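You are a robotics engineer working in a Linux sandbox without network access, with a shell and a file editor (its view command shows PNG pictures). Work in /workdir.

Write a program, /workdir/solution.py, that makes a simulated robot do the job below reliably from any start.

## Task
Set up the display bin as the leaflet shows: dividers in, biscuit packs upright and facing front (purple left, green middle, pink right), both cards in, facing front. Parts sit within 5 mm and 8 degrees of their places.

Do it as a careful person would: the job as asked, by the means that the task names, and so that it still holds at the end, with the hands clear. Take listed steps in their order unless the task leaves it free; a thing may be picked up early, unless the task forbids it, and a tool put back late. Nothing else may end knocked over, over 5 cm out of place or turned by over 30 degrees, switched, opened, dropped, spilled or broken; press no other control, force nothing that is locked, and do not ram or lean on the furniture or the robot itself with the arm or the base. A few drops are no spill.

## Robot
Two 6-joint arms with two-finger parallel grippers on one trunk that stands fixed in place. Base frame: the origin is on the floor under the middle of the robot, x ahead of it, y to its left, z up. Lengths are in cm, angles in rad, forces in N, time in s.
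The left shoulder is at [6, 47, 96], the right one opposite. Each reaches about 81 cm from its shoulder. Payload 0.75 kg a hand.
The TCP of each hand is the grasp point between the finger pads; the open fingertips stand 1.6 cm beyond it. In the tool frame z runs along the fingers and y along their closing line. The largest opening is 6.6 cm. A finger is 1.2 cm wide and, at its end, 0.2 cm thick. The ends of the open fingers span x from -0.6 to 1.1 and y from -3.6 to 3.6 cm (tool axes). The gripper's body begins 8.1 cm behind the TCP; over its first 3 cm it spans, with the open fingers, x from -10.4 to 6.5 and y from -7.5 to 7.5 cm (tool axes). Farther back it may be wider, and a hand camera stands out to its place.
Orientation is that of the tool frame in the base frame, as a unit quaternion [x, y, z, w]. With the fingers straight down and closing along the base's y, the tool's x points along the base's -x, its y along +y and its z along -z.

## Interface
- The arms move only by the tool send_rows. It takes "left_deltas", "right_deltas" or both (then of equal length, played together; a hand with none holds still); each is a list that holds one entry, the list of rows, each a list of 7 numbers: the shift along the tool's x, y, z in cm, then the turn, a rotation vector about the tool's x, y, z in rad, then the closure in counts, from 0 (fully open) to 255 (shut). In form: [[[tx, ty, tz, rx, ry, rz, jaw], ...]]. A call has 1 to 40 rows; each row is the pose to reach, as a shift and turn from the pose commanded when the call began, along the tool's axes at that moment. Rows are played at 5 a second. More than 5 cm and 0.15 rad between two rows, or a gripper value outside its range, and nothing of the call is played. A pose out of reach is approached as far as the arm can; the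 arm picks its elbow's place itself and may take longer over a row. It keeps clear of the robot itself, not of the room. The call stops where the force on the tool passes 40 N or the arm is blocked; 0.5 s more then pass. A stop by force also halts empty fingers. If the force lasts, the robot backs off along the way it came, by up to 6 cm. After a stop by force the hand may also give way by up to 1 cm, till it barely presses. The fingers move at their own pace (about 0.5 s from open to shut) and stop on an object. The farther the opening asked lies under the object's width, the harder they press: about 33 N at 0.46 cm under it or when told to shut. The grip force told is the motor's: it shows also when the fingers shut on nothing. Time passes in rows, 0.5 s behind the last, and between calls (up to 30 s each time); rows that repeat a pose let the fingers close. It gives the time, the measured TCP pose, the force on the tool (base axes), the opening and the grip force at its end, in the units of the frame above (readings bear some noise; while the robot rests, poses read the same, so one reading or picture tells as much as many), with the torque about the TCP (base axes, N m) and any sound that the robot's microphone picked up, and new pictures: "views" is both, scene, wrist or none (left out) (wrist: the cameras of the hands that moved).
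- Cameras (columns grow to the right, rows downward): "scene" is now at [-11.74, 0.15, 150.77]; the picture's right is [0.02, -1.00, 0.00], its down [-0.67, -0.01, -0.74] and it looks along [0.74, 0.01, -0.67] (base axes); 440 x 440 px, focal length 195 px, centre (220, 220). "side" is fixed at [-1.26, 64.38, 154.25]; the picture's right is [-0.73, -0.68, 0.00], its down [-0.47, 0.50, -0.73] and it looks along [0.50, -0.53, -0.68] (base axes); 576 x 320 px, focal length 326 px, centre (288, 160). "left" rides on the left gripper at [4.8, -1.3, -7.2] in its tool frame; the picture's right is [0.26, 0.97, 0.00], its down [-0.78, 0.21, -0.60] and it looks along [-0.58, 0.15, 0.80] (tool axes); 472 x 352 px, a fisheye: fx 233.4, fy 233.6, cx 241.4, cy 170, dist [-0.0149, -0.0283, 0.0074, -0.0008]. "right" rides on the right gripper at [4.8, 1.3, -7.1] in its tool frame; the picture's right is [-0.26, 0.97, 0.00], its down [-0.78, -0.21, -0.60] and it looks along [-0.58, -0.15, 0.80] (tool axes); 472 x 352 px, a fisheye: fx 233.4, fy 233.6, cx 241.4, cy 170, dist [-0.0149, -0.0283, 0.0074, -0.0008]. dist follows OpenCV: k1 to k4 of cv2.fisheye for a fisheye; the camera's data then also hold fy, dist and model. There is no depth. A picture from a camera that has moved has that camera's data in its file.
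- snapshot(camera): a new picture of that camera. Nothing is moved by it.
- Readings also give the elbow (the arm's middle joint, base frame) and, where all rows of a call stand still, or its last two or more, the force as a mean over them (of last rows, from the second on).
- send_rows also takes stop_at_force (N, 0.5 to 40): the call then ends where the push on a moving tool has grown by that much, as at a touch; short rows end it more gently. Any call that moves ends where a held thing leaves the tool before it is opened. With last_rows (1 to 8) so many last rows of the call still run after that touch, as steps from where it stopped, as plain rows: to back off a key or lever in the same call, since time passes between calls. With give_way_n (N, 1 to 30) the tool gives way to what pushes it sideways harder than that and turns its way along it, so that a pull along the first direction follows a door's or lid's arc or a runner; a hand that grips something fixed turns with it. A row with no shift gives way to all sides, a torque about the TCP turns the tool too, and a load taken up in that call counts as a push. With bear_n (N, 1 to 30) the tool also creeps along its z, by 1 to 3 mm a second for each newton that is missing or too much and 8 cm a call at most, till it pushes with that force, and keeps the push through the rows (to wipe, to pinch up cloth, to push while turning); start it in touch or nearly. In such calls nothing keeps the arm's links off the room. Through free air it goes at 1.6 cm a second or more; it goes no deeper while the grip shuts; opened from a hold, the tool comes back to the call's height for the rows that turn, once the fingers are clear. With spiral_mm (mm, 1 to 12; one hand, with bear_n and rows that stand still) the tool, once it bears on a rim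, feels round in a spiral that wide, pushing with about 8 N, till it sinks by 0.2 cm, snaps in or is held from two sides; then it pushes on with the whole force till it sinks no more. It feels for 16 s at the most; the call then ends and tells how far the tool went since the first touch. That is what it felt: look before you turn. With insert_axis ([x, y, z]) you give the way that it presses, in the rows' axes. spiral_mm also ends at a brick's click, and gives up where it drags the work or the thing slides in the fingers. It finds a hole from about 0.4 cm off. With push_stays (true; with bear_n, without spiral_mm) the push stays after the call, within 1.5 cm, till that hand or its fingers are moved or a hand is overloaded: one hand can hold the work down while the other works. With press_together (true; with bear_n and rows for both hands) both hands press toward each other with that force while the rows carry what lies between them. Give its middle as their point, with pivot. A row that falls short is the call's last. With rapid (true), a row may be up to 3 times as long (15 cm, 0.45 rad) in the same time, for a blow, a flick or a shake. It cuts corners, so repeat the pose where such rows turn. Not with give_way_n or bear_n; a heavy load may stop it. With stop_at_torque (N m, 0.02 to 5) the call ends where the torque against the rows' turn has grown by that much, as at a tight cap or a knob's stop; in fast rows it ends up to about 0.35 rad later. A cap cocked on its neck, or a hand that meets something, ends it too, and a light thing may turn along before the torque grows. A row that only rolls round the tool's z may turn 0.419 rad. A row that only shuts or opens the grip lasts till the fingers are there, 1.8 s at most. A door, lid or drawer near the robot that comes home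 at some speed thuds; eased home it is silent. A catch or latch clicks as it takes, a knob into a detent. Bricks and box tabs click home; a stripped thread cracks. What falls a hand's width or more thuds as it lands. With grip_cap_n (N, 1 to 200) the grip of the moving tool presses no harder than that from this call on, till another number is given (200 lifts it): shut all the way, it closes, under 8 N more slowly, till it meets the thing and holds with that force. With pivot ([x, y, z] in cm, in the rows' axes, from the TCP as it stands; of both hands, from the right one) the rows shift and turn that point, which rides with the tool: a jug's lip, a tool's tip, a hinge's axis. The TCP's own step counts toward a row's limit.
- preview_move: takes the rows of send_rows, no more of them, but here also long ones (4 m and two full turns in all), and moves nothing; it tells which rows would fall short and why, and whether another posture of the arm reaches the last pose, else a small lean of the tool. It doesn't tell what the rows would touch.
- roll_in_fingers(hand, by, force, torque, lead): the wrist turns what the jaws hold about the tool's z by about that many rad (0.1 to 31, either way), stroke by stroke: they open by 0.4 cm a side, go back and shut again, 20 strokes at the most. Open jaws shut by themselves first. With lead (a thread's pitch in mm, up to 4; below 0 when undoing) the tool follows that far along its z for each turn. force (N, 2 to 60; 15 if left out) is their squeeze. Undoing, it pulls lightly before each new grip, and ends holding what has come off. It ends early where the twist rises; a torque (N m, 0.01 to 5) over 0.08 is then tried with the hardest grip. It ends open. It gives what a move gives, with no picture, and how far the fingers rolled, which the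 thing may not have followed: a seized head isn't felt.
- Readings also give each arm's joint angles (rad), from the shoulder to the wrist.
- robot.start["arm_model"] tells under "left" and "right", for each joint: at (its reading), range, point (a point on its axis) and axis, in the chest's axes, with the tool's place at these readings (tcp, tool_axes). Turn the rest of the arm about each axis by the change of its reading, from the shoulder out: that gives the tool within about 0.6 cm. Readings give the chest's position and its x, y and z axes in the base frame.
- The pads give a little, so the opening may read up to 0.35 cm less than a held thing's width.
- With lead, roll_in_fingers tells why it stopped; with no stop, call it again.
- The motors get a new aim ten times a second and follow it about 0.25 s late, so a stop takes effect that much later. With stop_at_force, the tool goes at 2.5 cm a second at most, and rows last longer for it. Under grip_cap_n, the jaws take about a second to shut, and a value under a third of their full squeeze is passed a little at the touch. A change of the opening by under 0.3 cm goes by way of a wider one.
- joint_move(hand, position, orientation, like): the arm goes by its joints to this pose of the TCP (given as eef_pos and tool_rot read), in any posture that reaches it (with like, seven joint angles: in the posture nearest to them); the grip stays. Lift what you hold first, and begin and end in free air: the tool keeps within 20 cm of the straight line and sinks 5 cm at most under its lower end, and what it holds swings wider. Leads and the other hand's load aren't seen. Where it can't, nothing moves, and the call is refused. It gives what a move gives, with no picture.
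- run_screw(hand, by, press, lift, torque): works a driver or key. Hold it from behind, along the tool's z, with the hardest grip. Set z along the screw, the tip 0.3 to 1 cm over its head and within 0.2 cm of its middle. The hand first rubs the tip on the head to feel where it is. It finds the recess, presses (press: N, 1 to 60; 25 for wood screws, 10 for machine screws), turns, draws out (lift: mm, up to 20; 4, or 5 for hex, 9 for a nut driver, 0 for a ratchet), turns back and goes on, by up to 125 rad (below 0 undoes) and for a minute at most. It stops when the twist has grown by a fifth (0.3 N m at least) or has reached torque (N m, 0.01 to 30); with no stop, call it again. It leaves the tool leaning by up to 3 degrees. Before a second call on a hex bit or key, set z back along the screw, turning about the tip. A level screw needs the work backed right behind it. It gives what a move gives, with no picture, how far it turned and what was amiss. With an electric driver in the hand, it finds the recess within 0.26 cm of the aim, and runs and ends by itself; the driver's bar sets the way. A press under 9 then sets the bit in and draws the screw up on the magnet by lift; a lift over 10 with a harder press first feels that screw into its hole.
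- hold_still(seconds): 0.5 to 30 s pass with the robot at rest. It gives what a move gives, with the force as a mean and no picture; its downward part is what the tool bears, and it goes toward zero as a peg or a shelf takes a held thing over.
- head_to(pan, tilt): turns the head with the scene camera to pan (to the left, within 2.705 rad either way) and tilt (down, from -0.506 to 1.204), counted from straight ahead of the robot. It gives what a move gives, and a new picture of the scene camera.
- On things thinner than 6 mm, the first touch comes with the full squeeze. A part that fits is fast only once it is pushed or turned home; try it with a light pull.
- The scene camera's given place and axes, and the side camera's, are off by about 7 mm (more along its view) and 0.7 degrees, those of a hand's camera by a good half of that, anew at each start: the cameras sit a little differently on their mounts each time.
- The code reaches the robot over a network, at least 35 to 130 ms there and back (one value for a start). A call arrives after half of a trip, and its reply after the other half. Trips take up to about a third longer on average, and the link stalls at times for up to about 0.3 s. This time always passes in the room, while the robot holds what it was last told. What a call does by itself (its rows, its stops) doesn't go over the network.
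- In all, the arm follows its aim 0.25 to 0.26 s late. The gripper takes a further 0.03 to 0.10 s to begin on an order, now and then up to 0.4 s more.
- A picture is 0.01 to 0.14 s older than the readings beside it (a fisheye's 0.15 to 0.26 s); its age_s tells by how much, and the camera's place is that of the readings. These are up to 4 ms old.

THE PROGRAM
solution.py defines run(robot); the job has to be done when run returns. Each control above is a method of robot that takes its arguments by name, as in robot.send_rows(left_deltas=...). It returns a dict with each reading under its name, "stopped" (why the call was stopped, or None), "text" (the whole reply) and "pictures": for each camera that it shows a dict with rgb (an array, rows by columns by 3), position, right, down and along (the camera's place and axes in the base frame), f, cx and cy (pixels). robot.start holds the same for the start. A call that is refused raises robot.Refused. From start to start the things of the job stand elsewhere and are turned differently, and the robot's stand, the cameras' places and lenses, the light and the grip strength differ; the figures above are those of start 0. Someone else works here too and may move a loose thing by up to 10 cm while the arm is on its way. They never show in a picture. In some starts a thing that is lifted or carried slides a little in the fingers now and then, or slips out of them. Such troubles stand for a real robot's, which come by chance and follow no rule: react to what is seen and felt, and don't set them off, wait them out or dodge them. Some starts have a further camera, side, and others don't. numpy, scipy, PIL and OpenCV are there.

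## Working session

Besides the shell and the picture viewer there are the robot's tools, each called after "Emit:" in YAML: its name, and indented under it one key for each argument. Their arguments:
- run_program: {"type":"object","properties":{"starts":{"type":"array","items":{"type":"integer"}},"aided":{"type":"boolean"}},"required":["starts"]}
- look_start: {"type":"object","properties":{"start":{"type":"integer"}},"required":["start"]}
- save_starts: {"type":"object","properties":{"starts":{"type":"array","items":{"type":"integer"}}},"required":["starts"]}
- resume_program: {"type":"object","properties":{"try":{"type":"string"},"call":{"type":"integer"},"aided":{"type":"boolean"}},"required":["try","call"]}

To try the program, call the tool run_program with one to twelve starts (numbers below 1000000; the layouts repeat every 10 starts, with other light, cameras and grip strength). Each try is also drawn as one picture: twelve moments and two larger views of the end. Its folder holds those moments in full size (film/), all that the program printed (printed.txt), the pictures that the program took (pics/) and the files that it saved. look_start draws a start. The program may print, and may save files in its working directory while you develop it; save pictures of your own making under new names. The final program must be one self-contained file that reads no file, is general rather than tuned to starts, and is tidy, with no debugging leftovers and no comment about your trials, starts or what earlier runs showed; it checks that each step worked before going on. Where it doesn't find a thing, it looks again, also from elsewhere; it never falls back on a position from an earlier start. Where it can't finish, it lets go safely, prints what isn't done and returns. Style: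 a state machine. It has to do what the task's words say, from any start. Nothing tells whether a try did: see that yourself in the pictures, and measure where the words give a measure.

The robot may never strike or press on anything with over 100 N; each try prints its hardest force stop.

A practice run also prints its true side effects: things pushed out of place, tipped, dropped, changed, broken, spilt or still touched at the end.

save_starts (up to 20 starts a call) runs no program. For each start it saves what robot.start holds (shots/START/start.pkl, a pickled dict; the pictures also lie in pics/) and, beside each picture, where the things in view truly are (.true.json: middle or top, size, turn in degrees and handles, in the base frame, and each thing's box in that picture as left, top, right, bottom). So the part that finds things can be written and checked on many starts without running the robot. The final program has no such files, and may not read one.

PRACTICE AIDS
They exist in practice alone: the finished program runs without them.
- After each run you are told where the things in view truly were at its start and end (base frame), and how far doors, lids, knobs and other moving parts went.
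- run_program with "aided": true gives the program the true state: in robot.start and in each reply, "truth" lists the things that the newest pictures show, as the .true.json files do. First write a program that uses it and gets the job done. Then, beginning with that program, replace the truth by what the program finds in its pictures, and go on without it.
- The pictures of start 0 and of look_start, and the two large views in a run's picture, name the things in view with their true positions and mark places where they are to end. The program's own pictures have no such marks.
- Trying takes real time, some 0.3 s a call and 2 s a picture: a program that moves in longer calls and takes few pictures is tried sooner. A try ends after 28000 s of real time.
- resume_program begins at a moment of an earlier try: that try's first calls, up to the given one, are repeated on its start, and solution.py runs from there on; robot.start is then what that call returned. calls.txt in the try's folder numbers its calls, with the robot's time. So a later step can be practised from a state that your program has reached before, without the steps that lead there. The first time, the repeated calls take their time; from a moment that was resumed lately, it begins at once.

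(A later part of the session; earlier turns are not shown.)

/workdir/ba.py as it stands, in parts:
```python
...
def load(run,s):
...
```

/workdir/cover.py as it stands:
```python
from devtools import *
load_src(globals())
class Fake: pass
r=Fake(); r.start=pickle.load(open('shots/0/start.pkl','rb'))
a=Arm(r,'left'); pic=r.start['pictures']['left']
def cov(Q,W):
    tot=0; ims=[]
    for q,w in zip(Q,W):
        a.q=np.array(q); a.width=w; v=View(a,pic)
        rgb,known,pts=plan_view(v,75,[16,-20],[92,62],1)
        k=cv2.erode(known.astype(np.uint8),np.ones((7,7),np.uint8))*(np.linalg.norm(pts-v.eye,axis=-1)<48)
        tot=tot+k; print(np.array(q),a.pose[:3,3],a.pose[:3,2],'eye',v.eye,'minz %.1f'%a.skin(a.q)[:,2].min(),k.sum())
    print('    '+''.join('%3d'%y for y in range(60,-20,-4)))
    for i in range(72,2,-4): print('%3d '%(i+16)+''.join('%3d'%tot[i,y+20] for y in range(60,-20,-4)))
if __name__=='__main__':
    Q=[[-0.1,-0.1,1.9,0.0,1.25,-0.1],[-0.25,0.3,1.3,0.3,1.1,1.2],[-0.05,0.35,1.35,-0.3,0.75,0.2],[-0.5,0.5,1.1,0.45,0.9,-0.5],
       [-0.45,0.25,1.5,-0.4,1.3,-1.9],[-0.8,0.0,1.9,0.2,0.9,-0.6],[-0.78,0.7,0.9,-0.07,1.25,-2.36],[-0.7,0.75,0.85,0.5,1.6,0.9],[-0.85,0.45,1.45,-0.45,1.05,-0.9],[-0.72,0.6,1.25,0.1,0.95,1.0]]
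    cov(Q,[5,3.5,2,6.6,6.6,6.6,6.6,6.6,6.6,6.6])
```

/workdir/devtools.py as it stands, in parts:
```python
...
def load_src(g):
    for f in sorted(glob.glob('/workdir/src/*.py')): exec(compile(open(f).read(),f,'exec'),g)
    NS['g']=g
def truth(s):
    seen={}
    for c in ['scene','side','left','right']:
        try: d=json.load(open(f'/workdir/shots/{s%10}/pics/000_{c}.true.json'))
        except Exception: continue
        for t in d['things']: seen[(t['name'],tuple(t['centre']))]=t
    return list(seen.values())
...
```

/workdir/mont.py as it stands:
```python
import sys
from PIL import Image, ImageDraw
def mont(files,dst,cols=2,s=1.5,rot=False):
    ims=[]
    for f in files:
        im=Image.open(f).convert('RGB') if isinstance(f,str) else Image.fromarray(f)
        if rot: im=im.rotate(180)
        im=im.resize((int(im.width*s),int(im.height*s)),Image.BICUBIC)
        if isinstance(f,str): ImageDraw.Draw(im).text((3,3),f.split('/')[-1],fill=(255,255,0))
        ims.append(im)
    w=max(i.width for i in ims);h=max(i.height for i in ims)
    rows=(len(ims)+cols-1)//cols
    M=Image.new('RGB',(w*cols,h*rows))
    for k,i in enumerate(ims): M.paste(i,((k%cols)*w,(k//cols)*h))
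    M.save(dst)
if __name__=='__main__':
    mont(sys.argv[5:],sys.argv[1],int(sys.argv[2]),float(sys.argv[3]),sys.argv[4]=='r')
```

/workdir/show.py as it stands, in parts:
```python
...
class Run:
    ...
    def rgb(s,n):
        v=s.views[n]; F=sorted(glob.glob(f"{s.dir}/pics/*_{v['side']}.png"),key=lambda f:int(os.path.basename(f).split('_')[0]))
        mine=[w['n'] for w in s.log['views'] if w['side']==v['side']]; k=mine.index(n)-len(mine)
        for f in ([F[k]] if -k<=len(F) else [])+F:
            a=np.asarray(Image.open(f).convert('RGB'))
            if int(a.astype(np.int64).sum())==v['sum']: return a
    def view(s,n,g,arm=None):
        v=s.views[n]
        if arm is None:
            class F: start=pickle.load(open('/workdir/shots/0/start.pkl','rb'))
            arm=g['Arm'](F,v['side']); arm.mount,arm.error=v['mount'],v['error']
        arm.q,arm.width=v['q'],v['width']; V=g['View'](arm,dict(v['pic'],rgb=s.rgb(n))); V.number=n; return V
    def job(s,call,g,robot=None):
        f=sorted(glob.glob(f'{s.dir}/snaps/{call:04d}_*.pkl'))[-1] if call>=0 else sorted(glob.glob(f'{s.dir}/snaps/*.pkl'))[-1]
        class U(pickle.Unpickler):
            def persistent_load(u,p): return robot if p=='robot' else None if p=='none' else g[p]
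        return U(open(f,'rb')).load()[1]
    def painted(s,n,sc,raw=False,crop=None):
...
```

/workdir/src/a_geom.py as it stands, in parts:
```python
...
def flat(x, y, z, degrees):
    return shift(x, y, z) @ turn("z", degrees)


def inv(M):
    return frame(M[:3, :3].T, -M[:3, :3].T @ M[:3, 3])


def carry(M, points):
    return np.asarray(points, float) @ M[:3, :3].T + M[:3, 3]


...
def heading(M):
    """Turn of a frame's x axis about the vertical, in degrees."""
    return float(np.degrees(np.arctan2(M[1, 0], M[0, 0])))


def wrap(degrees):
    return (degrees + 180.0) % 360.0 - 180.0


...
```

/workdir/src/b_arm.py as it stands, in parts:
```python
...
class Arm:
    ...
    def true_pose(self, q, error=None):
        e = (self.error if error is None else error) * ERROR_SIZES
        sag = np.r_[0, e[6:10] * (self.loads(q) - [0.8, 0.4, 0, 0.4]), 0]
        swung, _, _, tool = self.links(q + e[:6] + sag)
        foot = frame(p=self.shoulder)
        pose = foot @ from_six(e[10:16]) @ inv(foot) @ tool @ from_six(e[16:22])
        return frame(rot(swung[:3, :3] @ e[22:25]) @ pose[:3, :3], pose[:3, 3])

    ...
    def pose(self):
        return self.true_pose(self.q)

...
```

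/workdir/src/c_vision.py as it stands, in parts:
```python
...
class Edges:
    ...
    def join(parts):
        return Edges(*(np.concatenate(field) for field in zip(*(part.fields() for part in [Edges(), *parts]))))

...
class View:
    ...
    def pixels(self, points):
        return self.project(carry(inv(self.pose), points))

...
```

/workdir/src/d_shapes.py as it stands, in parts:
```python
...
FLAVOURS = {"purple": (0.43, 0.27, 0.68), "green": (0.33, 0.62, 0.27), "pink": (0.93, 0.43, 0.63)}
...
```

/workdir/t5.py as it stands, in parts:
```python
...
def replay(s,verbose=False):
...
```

View /workdir/start0/pics/000_scene.png

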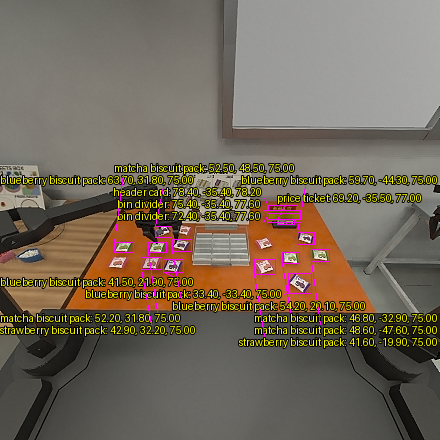

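View /workdir/start0/pics/000_side.png

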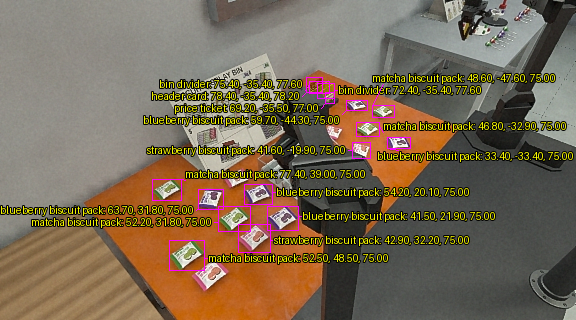

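View /workdir/v/a.png

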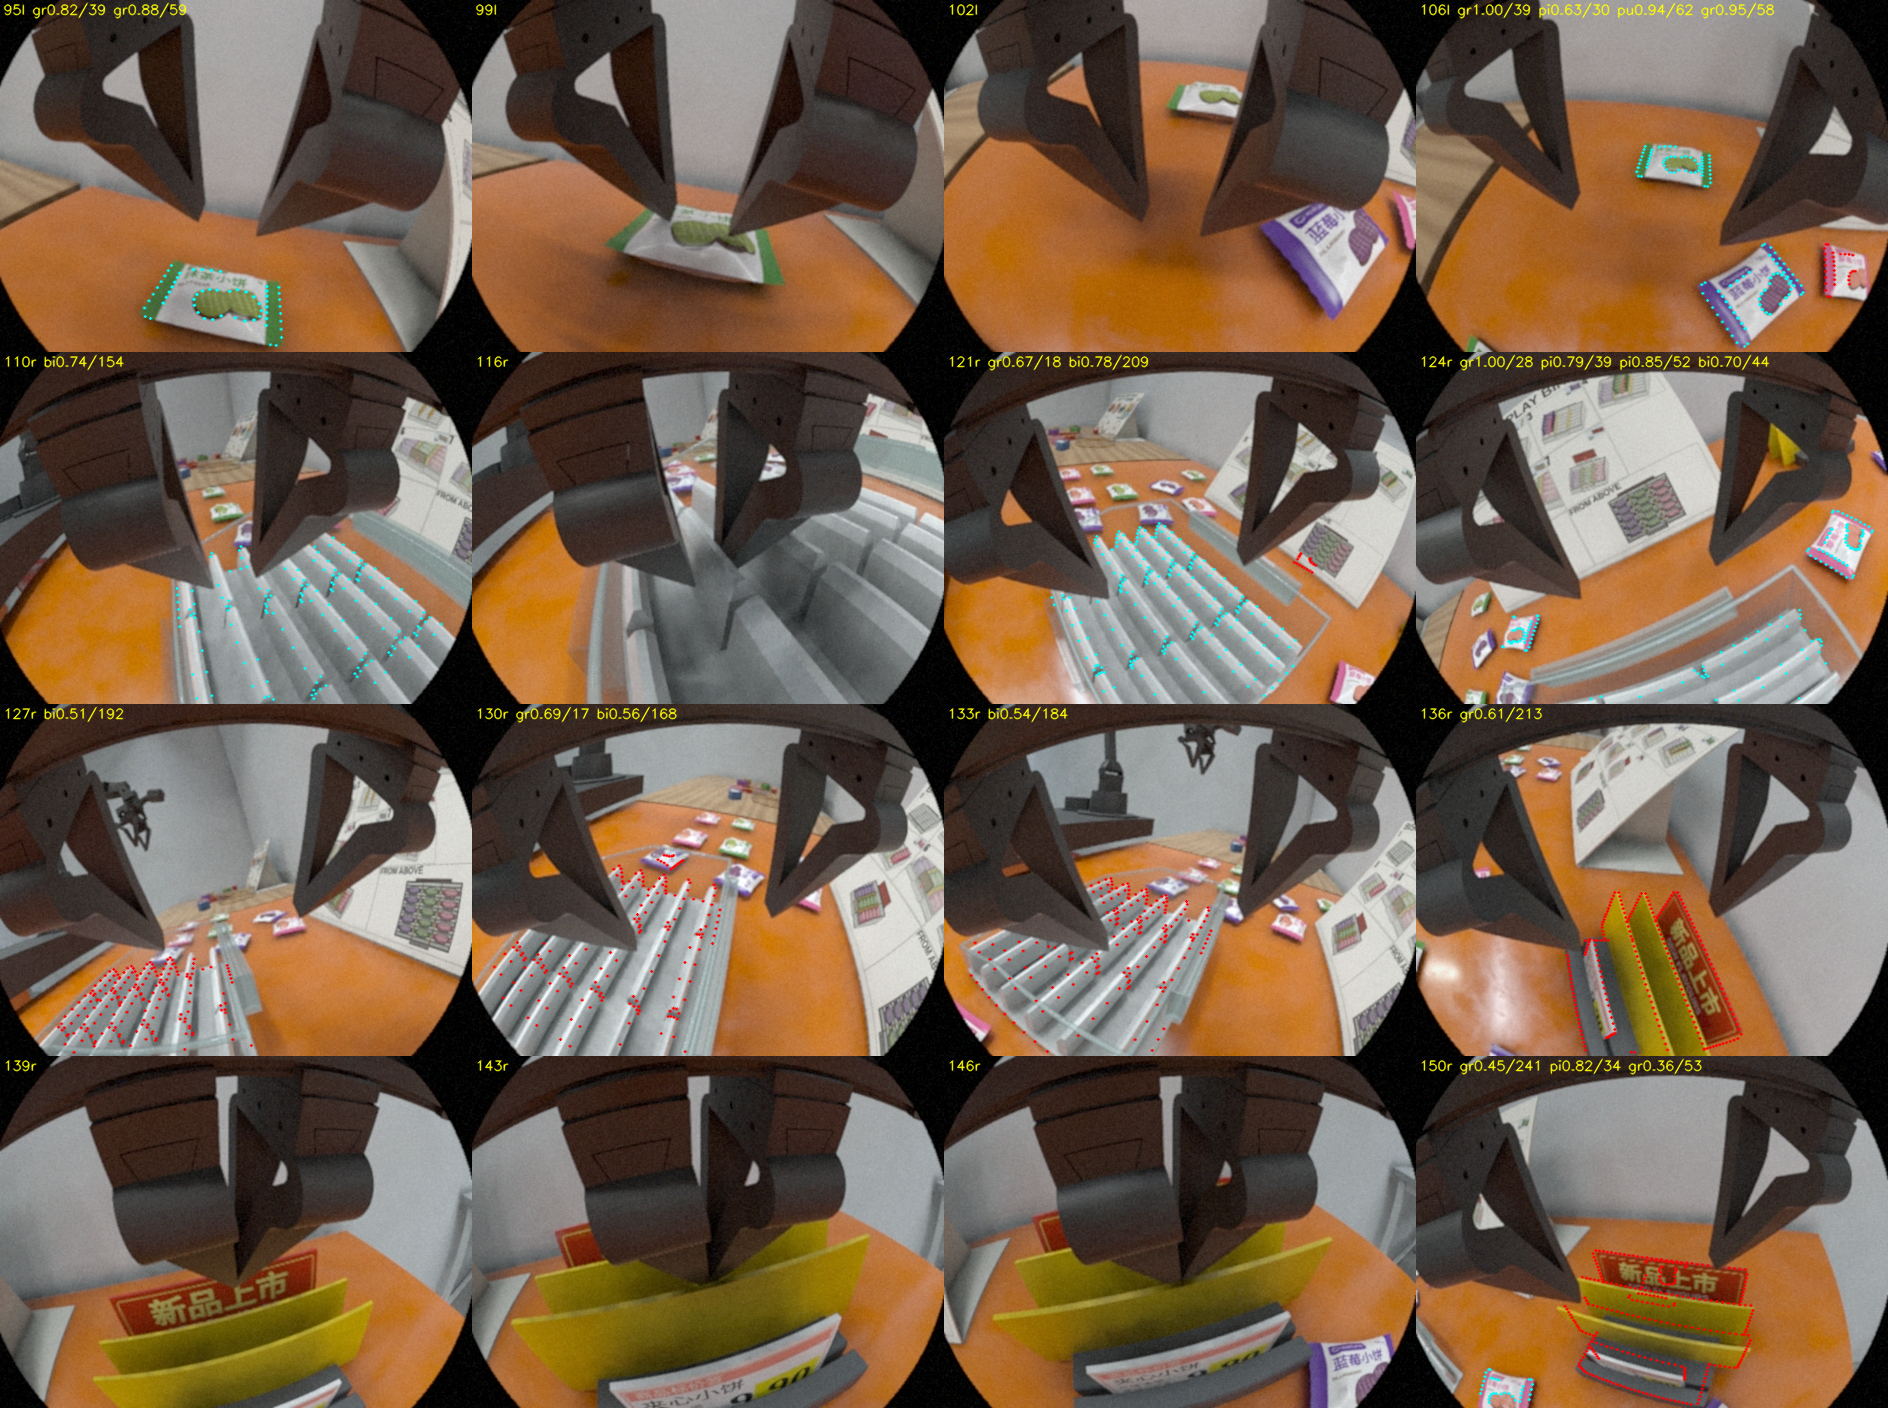

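```bash
cd /workdir; cat devtools.py t5.py cover2.py
```

```text
"""development helpers: loading the sources, recording, snapshots, drawing"""
import glob, pickle, os, sys, json, types, numpy as np, cv2
np.set_printoptions(precision=2,suppress=True,linewidth=170)
NS={}
def source(): return ''.join(open(f).read() for f in sorted(glob.glob('/workdir/src/*.py')))
def load_src(g):
    for f in sorted(glob.glob('/workdir/src/*.py')): exec(compile(open(f).read(),f,'exec'),g)
    NS['g']=g
def truth(s):
    seen={}
    for c in ['scene','side','left','right']:
        try: d=json.load(open(f'/workdir/shots/{s%10}/pics/000_{c}.true.json'))
        except Exception: continue
        for t in d['things']: seen[(t['name'],tuple(t['centre']))]=t
    return list(seen.values())
def paint(view,items,s=1.5,gam=.8):
    """items: (shape, pose[, colour])"""
    g=NS['g']; im=cv2.resize((255*(np.clip(view.rgb-6,0,255)/255.)**gam).astype(np.uint8),None,fx=s,fy=s,interpolation=cv2.INTER_CUBIC)
    for it in items:
        e=it[0](g['carry'](g['inv'](it[1]),view.pose[:3,3]),view).at(it[1])
        if not len(e.points): continue
        uv=view.pixels(e.points); fr=g['sample'](view.free,uv)>.99
        for a,f in zip(uv,fr):
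            if f: cv2.circle(im,tuple(((a+.5)*s*16-8).astype(int)),14,it[2] if len(it)>2 else (0,255,255),-1,cv2.LINE_AA,4)
    return im
"""replay the survey offline"""
from show import *
import time
load_src(globals())
def replay(s,verbose=False):
    r=Run(f'010_start{s}')
    class F: start=pickle.load(open(f'/workdir/shots/{s}/start.pkl','rb'))
    room=Room(F); miss=0; tot=0; VV=[]
    for a in room.arms: a.q=posture(a,HOME)
    t0=time.time()
    for n,v in r.views.items():
        if v['width']<6.4: continue
        arm=room.left if v['side']=='left' else room.right
        arm.mount=[w for w in r.views.values() if w['side']==v['side']][-1]['mount']; room.other(arm).q=posture(room.other(arm),HOME)
        V=r.view(n,globals(),arm); seen=room.observe(V); VV.append(V); tot+=len(seen)
        miss+=sum(room.should_show(V,p) and p not in seen for p in room.packs)
    print(s,'packs',len(room.packs),[p.credit for p in room.packs],'seen',tot,'miss',miss,'table %.2f'%room.table,'t %.1f'%(time.time()-t0))
    return room,VV,r
if __name__=='__main__':
    for s in (0,2,3,4,5,6,7,8,9): replay(s)
from cover import *
rng=np.random.default_rng(1)
a.q=np.array([0,0,1.9,0,1,0.]); a.width=6.6; v=View(a,pic)
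ROOM=Solids.box([-50,-80,0],[17.5,80,83.5])+Solids.box([64,-20,0],[95,26,100])+Solids.box([0,-90,0],[200,90,82])
C=[]
while len(C)<5000:
    q=np.round(rng.uniform([-1.2,-.5,.7,-.7,.6,-2.5],[.4,.85,2.3,.7,1.75,2.5]),2)
    P=a.true_pose(q)
    if P[2,2]>-.72 or P[2,3]>108 or ROOM.clearance(a.skin(q))<3 or P[1,3]<0 or P[1,3]>62: continue
    v.pose=P@a.mount; v.eye=v.pose[:3,3]
    x,y=np.meshgrid(np.arange(18,92,2.),np.arange(-12,62,2.),indexing='ij'); pts=np.stack([x,y,0*x+75],-1)
    k=(sample(v.free,v.pixels(pts))>.99)&(unit(v.eye-pts)[...,2]>.55)&(np.linalg.norm(pts-v.eye,axis=-1)<44)
    k=cv2.erode(k.astype(np.uint8),np.ones((5,5),np.uint8))
    C.append((q,k))
W=((x>=24)&(x<=82)&(y>=0)&(y<=56)&~((x>66)&(y<24))).astype(float); W*=np.where(x<30,.6,1)*np.where(y<14,.6,1)
f=np.array([0,1,1.55,1.75,1.8,1.8,1.8,1.8,1.8,1.8,1.8]); K=np.array([c[1] for c in C]); Q=np.array([c[0] for c in C])
N=8; sel=list(rng.choice(len(C),N))
for it in range(5):
    for i in range(N):
        o=[s for j,s in enumerate(sel) if j!=i]; tot=K[o].sum(0)
        g=(f[(tot+K).astype(int)]*W).sum((1,2))
        d=np.array([np.linalg.norm((Q-Q[s])[:,3:]*[2,2,.6],axis=1) for s in o]).min(0)
        sel[i]=int(np.argmax(g+25*np.minimum(d,1)))
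S=Q[sel]; S=S[np.argsort(S[:,5])]; print(S.tolist()); cov(S,[6.6]*N)
```

```bash
cd /workdir; cat > t6.py <<'E'
from t5 import *
ALL={}
for s in range(10):
    room,VV,r=replay(s)
    T=[t for t in truth(s)]
    rack=[t for t in T if 'divider' in t['name']]
    ALL[s]=dict(packs=[(p.kind,p.pose) for p in room.packs if p.credit>1 or s==1],bin=room.bin.pose if room.bin else None,rack=(np.mean([t['centre'] for t in rack],0),rack[0]['yaw']+90),truth=T)
pickle.dump(ALL,open('layouts.pkl','wb'))
E
python t6.py; cat > t7.py <<'E'
from devtools import *
load_src(globals())
ALL=pickle.load(open('layouts.pkl','rb'))
ims=[]
for s,L in ALL.items():
    im=np.full((380,620,3),255,np.uint8); px=lambda p:(np.c_[62-p[:,1],92-p[:,0]]*5).astype(np.int32)
    P=L['packs']
    for t in L['truth']:
        if 'pack' in t['name'] and all(np.hypot(*(p[:2,3]-t['centre'][:2]))>3 for k,p in P): P.append(({'bl':'purple','ma':'green','st':'pink'}[t['name'][:2]],flat(*t['centre'],t['yaw'])))
    out=[]
    for k,p in P:
        cv2.fillPoly(im,[px(carry(p,[[3.8,2.9,0],[-3.8,2.9,0],[-3.8,-2.9,0],[3.8,-2.9,0]]))],[255*c for c in FLAVOURS[k]]); cv2.polylines(im,[px(carry(p,[[3.8,2.9,0],[-3.8,2.9,0]]))],0,(0,0,0),2)
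        sh=np.array([6,47*np.sign(p[1,3])]); d=p[:2,3]-sh; D=np.hypot(*d)
        if D>55: out.append('%s D%.0f rel%.0f'%('L' if sh[1]>0 else 'R',D,wrap(heading(p)-np.degrees(np.arctan2(d[1],d[0])))))
    print(s,len(P),'; '.join(out))
    if L['bin'] is not None: cv2.polylines(im,[px(carry(L['bin'],[[10.6,13.3,0],[-10.6,13.3,0],[-10.6,-13.3,0],[10.6,-13.3,0]]))],1,(90,90,90),2)
    R=flat(*L['rack'][0],L['rack'][1]); cv2.polylines(im,[px(carry(R,[[6.1,6,0],[-6.1,6,0],[-6.1,-6,0],[6.1,-6,0]]))],1,(0,0,0),2)
    for x in (-1.5,1.5): cv2.polylines(im,[px(carry(R,[[x,8.9,0],[x,-8.9,0]]))],0,(200,180,0),2)
    for sg in (1,-1):
        for r in (60,73): cv2.circle(im,tuple(px(np.array([[6,47*sg]]))[0]),r*5,(200,200,255),1)
    cv2.putText(im,str(s),(5,20),0,.7,(0,0,0),2); ims.append(im)
pickle.dump(ALL,open('layouts.pkl','wb'))
from mont import mont
mont(ims,'/workdir/v/lay.png',3,1)
E
python t7.py
```

```text
0 packs 15 [2, 2, 2, 2, 2, 2, 2, 2, 2, 2, 2, 2, 2, 2, 2] seen 75 miss 0 table 74.18 t 8.7
1 packs 9 [2, 2, 2, 2, 2, 2, 2, 2, 2] seen 51 miss 1 table 74.15 t 9.2
2 packs 15 [2, 2, 2, 2, 2, 2, 2, 2, 2, 2, 2, 2, 2, 2, 2] seen 80 miss 0 table 74.13 t 9.8
3 packs 15 [2, 2, 2, 2, 2, 2, 2, 2, 2, 2, 2, 2, 2, 2, 2] seen 89 miss 0 table 74.08 t 10.2
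4 packs 15 [2, 2, 2, 2, 2, 2, 2, 2, 2, 2, 2, 2, 2, 2, 2] seen 87 miss 0 table 74.09 t 10.1
5 packs 15 [2, 2, 2, 2, 2, 2, 2, 2, 2, 2, 2, 2, 2, 2, 2] seen 99 miss 0 table 74.07 t 10.4
6 packs 15 [2, 2, 2, 2, 2, 2, 2, 2, 2, 2, 2, 2, 2, 2, 2] seen 88 miss 0 table 73.94 t 10.1
7 packs 15 [2, 2, 2, 2, 2, 2, 2, 2, 2, 2, 2, 2, 2, 2, 2] seen 81 miss 0 table 74.10 t 9.6
8 packs 15 [2, 2, 2, 2, 2, 2, 2, 2, 2, 2, 2, 2, 2, 2, 2] seen 85 miss 0 table 74.13 t 9.2
9 packs 16 [2, 2, 2, 2, 2, 2, 2, 2, 2, 2, 1, 2, 2, 2, 2, 2] seen 77 miss 0 table 74.05 t 9.0
0 15 L D72 rel-86; L D65 rel-80; L D60 rel-41; L D56 rel-80; R D55 rel-98
1 14 L D67 rel-75; L D65 rel-89; L D56 rel-96
2 15 L D57 rel-86; L D66 rel-54; L D64 rel-64; R D56 rel-117
3 15 L D69 rel-80; L D63 rel-65; L D56 rel-80; L D56 rel-88; R D62 rel-101
4 15 L D72 rel-106; L D63 rel-81; L D62 rel-52
5 15 L D59 rel-73; L D58 rel-91; L D68 rel-77; R D60 rel123
6 15 L D69 rel-87; L D65 rel-73; L D58 rel-82; L D56 rel-61
7 15 L D66 rel-66; L D61 rel-113; L D58 rel-83; R D59 rel-94
8 15 L D72 rel-97; L D64 rel-74; L D59 rel-77; R D58 rel-127
9 15 L D56 rel-66; L D65 rel-31; L D61 rel-78; L D59 rel-63; L D68 rel-78
```

View /workdir/v/lay.png

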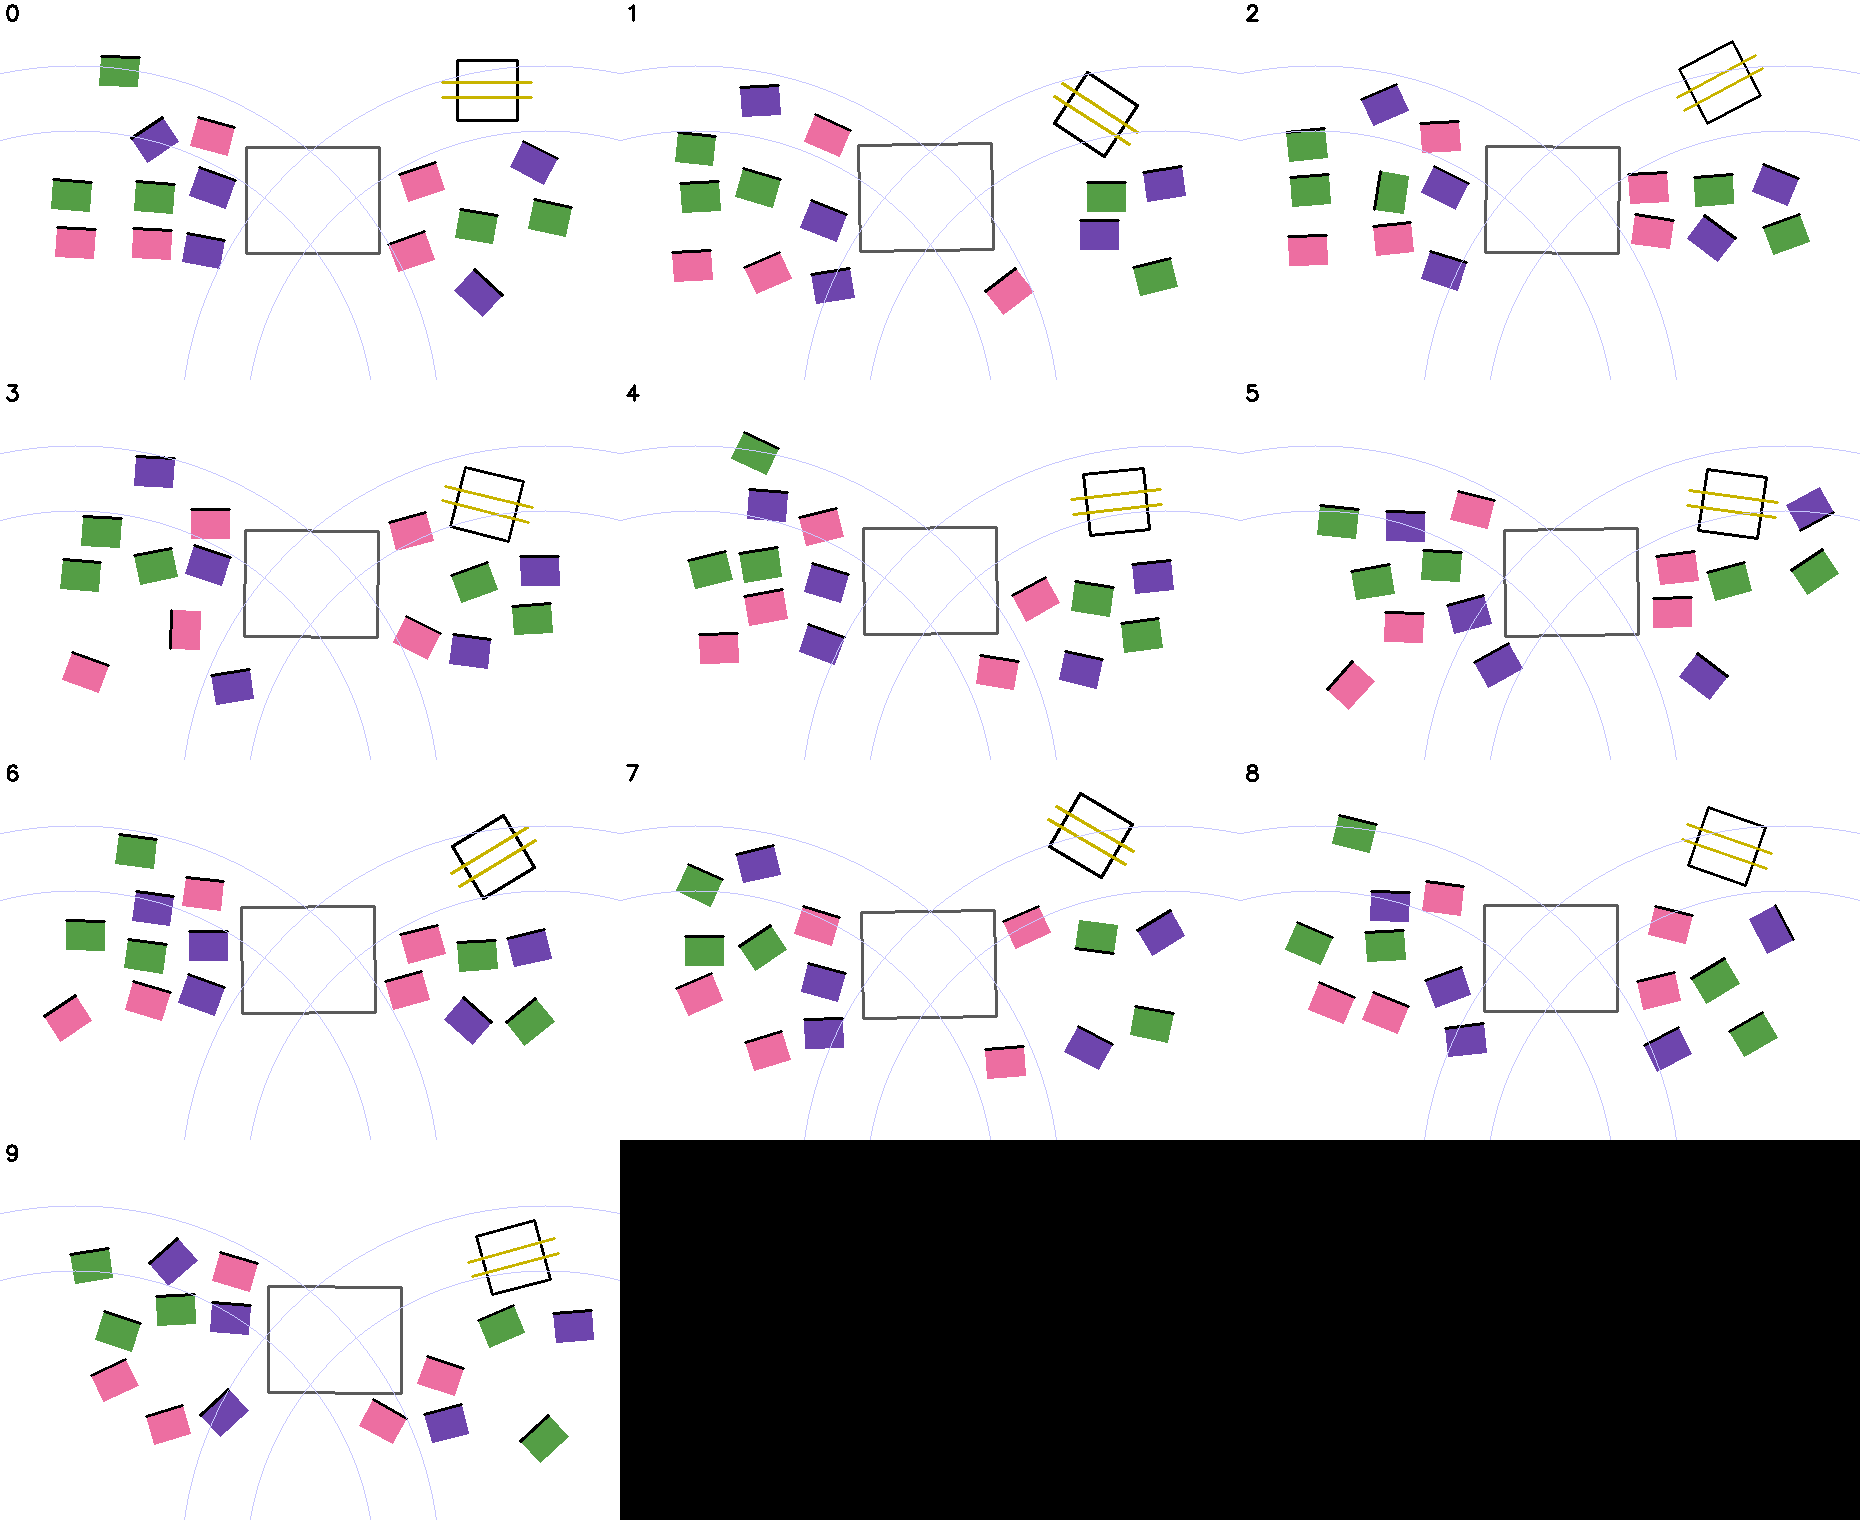

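```bash
cd /workdir; cat > t8.py <<'E'
from show import *
load_src(globals())
r=Run('016_start0'); job=r.job(-1,globals()); room=job.room
V={}
for n in (110,116,121,124,127,130,133):
    v=r.view(n,globals(),room.right); 
    fits=[f for f in r.log['fits'] if f['n']==n and f['kind']=='bin']
    if fits:
        f=max(fits,key=lambda f:f['hits']); v.pose=inv(f['pose'])@f['camera']; print(n,f['score'],v.pose[:3,3],(inv(room.bin.pose)@v.arm.true_pose(v.q)@v.arm.mount)[:3,3])
        if n>=124: v.pose=inv(room.bin.pose)@v.arm.true_pose(v.q)@v.arm.mount
    V[n]=v; v.raw=r.rgb(n)
def plane(v,o,u,w,su,sw,sc=50):
    a,b=np.meshgrid(np.arange(su[0],su[1],1/sc),np.arange(sw[1],sw[0],-1/sc)); P=np.array(o)+a[...,None]*u+b[...,None]*w
    uv=v.pixels(P).astype(np.float32); im=cv2.remap(v.raw,uv,None,cv2.INTER_CUBIC)
    for k in range(int(np.ceil(su[0])),int(su[1])+1):
        for j in range(int(np.ceil(sw[0])),int(sw[1])+1):
            c=(int((k-su[0])*sc),int((sw[1]-j)*sc)); cv2.circle(im,c,1,(0,0,255),-1)
            if j==int(np.ceil(sw[0])): cv2.putText(im,str(k),(c[0]-5,c[1]-4),0,.4,(0,0,255))
            if k==int(np.ceil(su[0])): cv2.putText(im,str(j),(c[0]+3,c[1]+4),0,.4,(0,0,255))
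    return im
X,Y,Z=np.eye(3)
if __name__=='__main__':
    ims=[plane(V[n],[9.7,0,0],-Y,Z,(-15,15),(-.5,10.5),30) for n in (121,124)]+[plane(V[n],[10.2,0,0],-Y,Z,(-15,15),(-.5,10.5),30) for n in (133,110)]
    mont(ims,'/workdir/v/b.png',2,1)
    mont([r.painted(n,2,True) for n in (124,127,130,133)],'/workdir/v/c.png',2,1)
E
python t8.py
```

```text
110 0.7420893108302896 [-6.42 -8.97 14.92] [ 1.6  -8.86 14.92]
121 0.7793713893616598 [ -9.42 -11.98  19.67] [ -9.38 -11.98  19.71]
124 0.7045454545454546 [ 2.4 -6.7 19.7] [ 2.44 -6.54 19.69]
127 0.5095910330613455 [  9.5  -19.74  12.58] [  9.65 -19.69  12.46]
130 0.5639652070545015 [  9.64 -11.19  18.39] [  9.68 -11.14  18.35]
133 0.5353901290699191 [ 11.39 -17.13  16.34] [ 11.46 -16.92  16.24]
```

View /workdir/v/c.png

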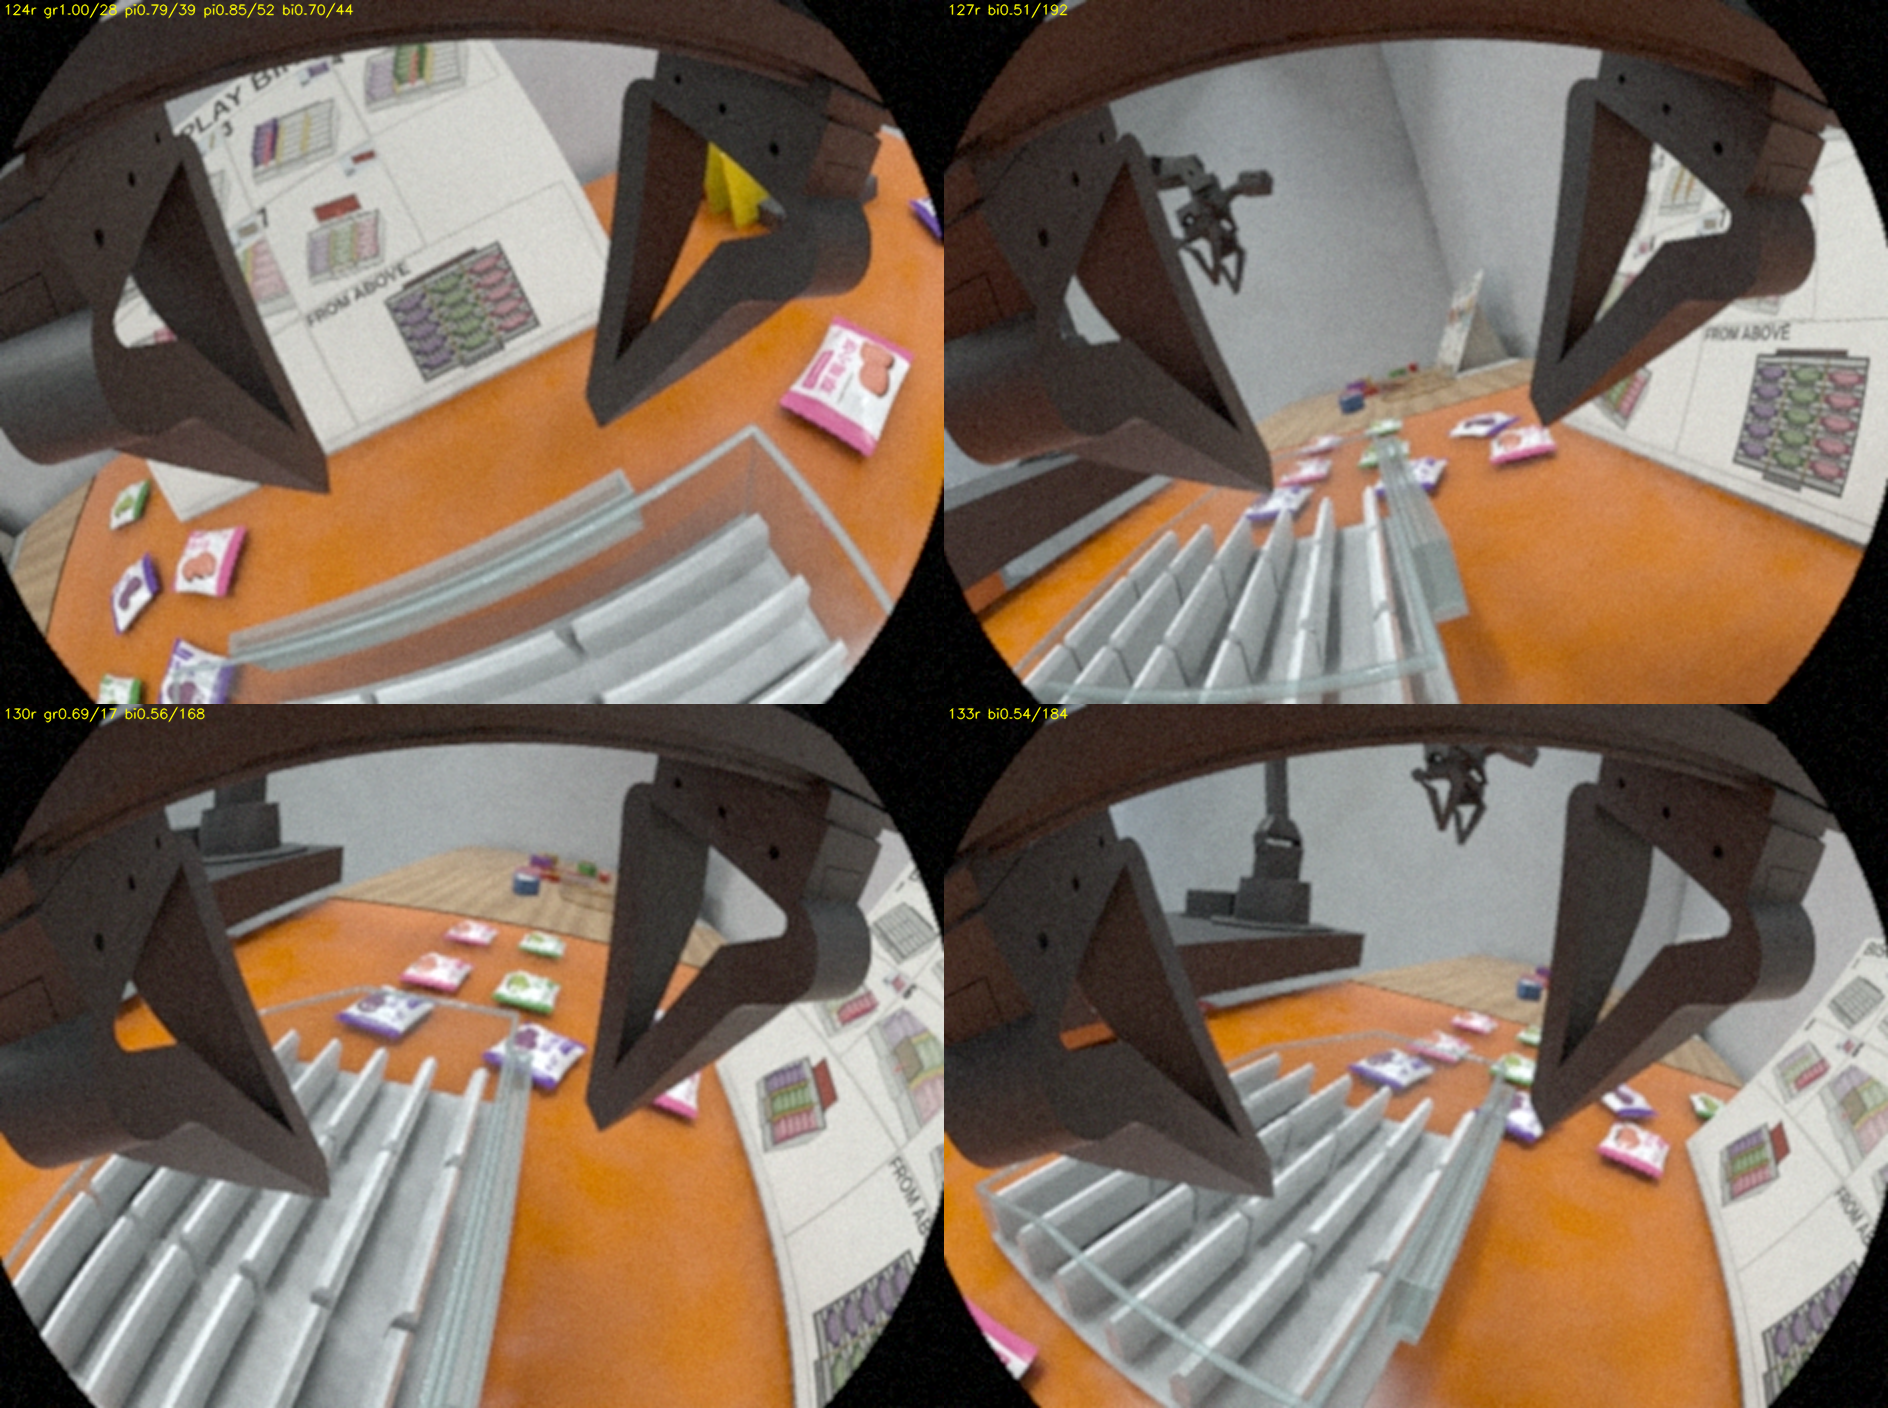

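View /workdir/v/b.png

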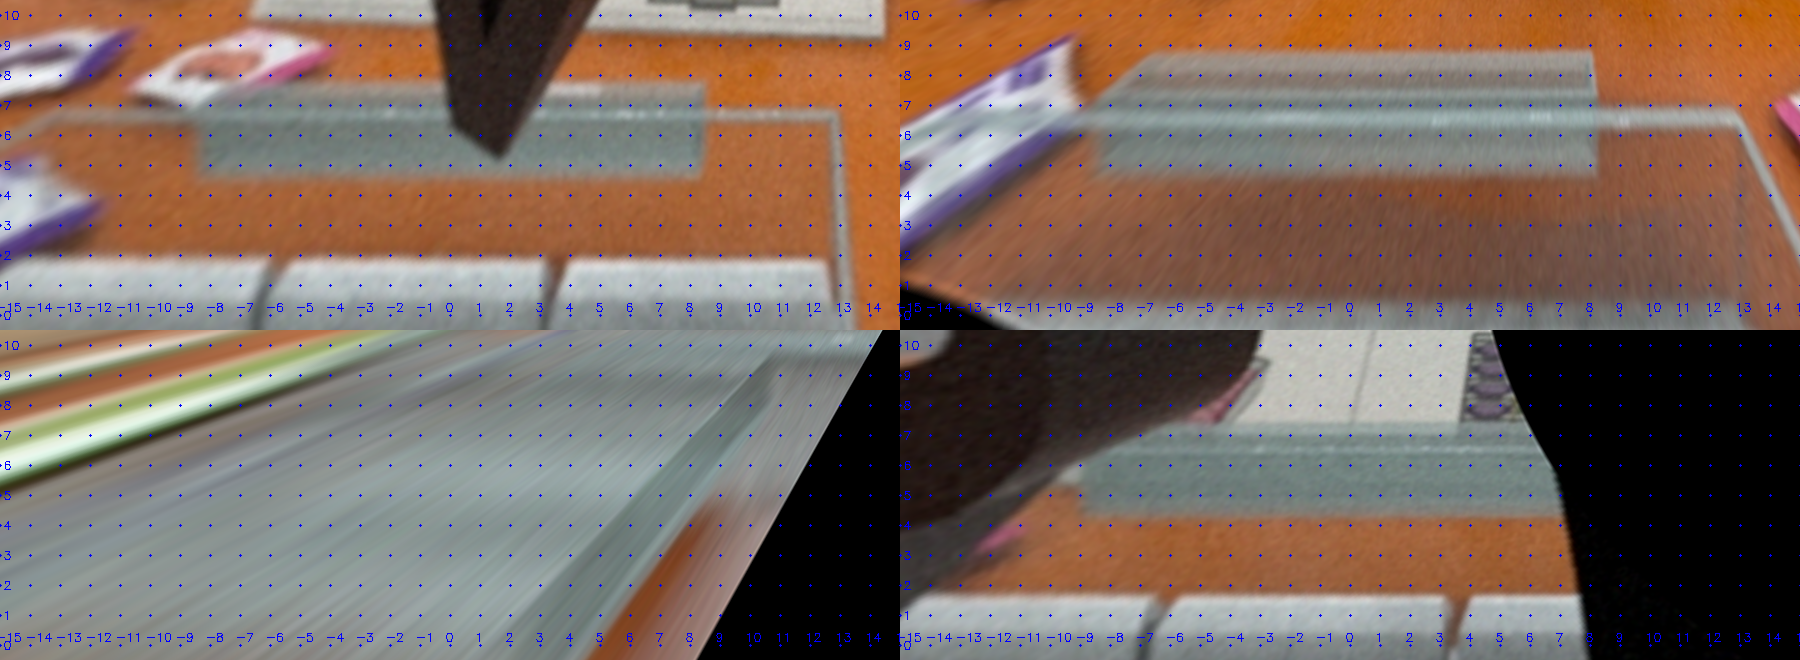

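```bash
cd /workdir; cat > t9.py <<'E'
from t8 import *
def st(im):
    im=im.astype(np.float32); lo,hi=np.percentile(im,1),np.percentile(im,99.5); return np.clip((im-lo)/(hi-lo)*255,0,255).astype(np.uint8)
ims=[st(plane(V[n],[0,-8.35,0],X,Z,(8,12),(3,9),110)) for n in (127,130,133,124)]
mont(ims,'/workdir/v/b.png',4,1)
ims=[st(plane(V[n],[0,-13.2,0],X,Z,(-12,12),(-1,8),35)) for n in (127,133,121)]+[st(plane(V[n],[0,13.2,0],X,Z,(-12,12),(-1,8),35)) for n in (130,133,121)]
mont(ims,'/workdir/v/c.png',2,1)
E
python t9.py
```

```text
110 0.7420893108302896 [-6.42 -8.97 14.92] [ 1.6  -8.86 14.92]
121 0.7793713893616598 [ -9.42 -11.98  19.67] [ -9.38 -11.98  19.71]
124 0.7045454545454546 [ 2.4 -6.7 19.7] [ 2.44 -6.54 19.69]
127 0.5095910330613455 [  9.5  -19.74  12.58] [  9.65 -19.69  12.46]
130 0.5639652070545015 [  9.64 -11.19  18.39] [  9.68 -11.14  18.35]
133 0.5353901290699191 [ 11.39 -17.13  16.34] [ 11.46 -16.92  16.24]
```

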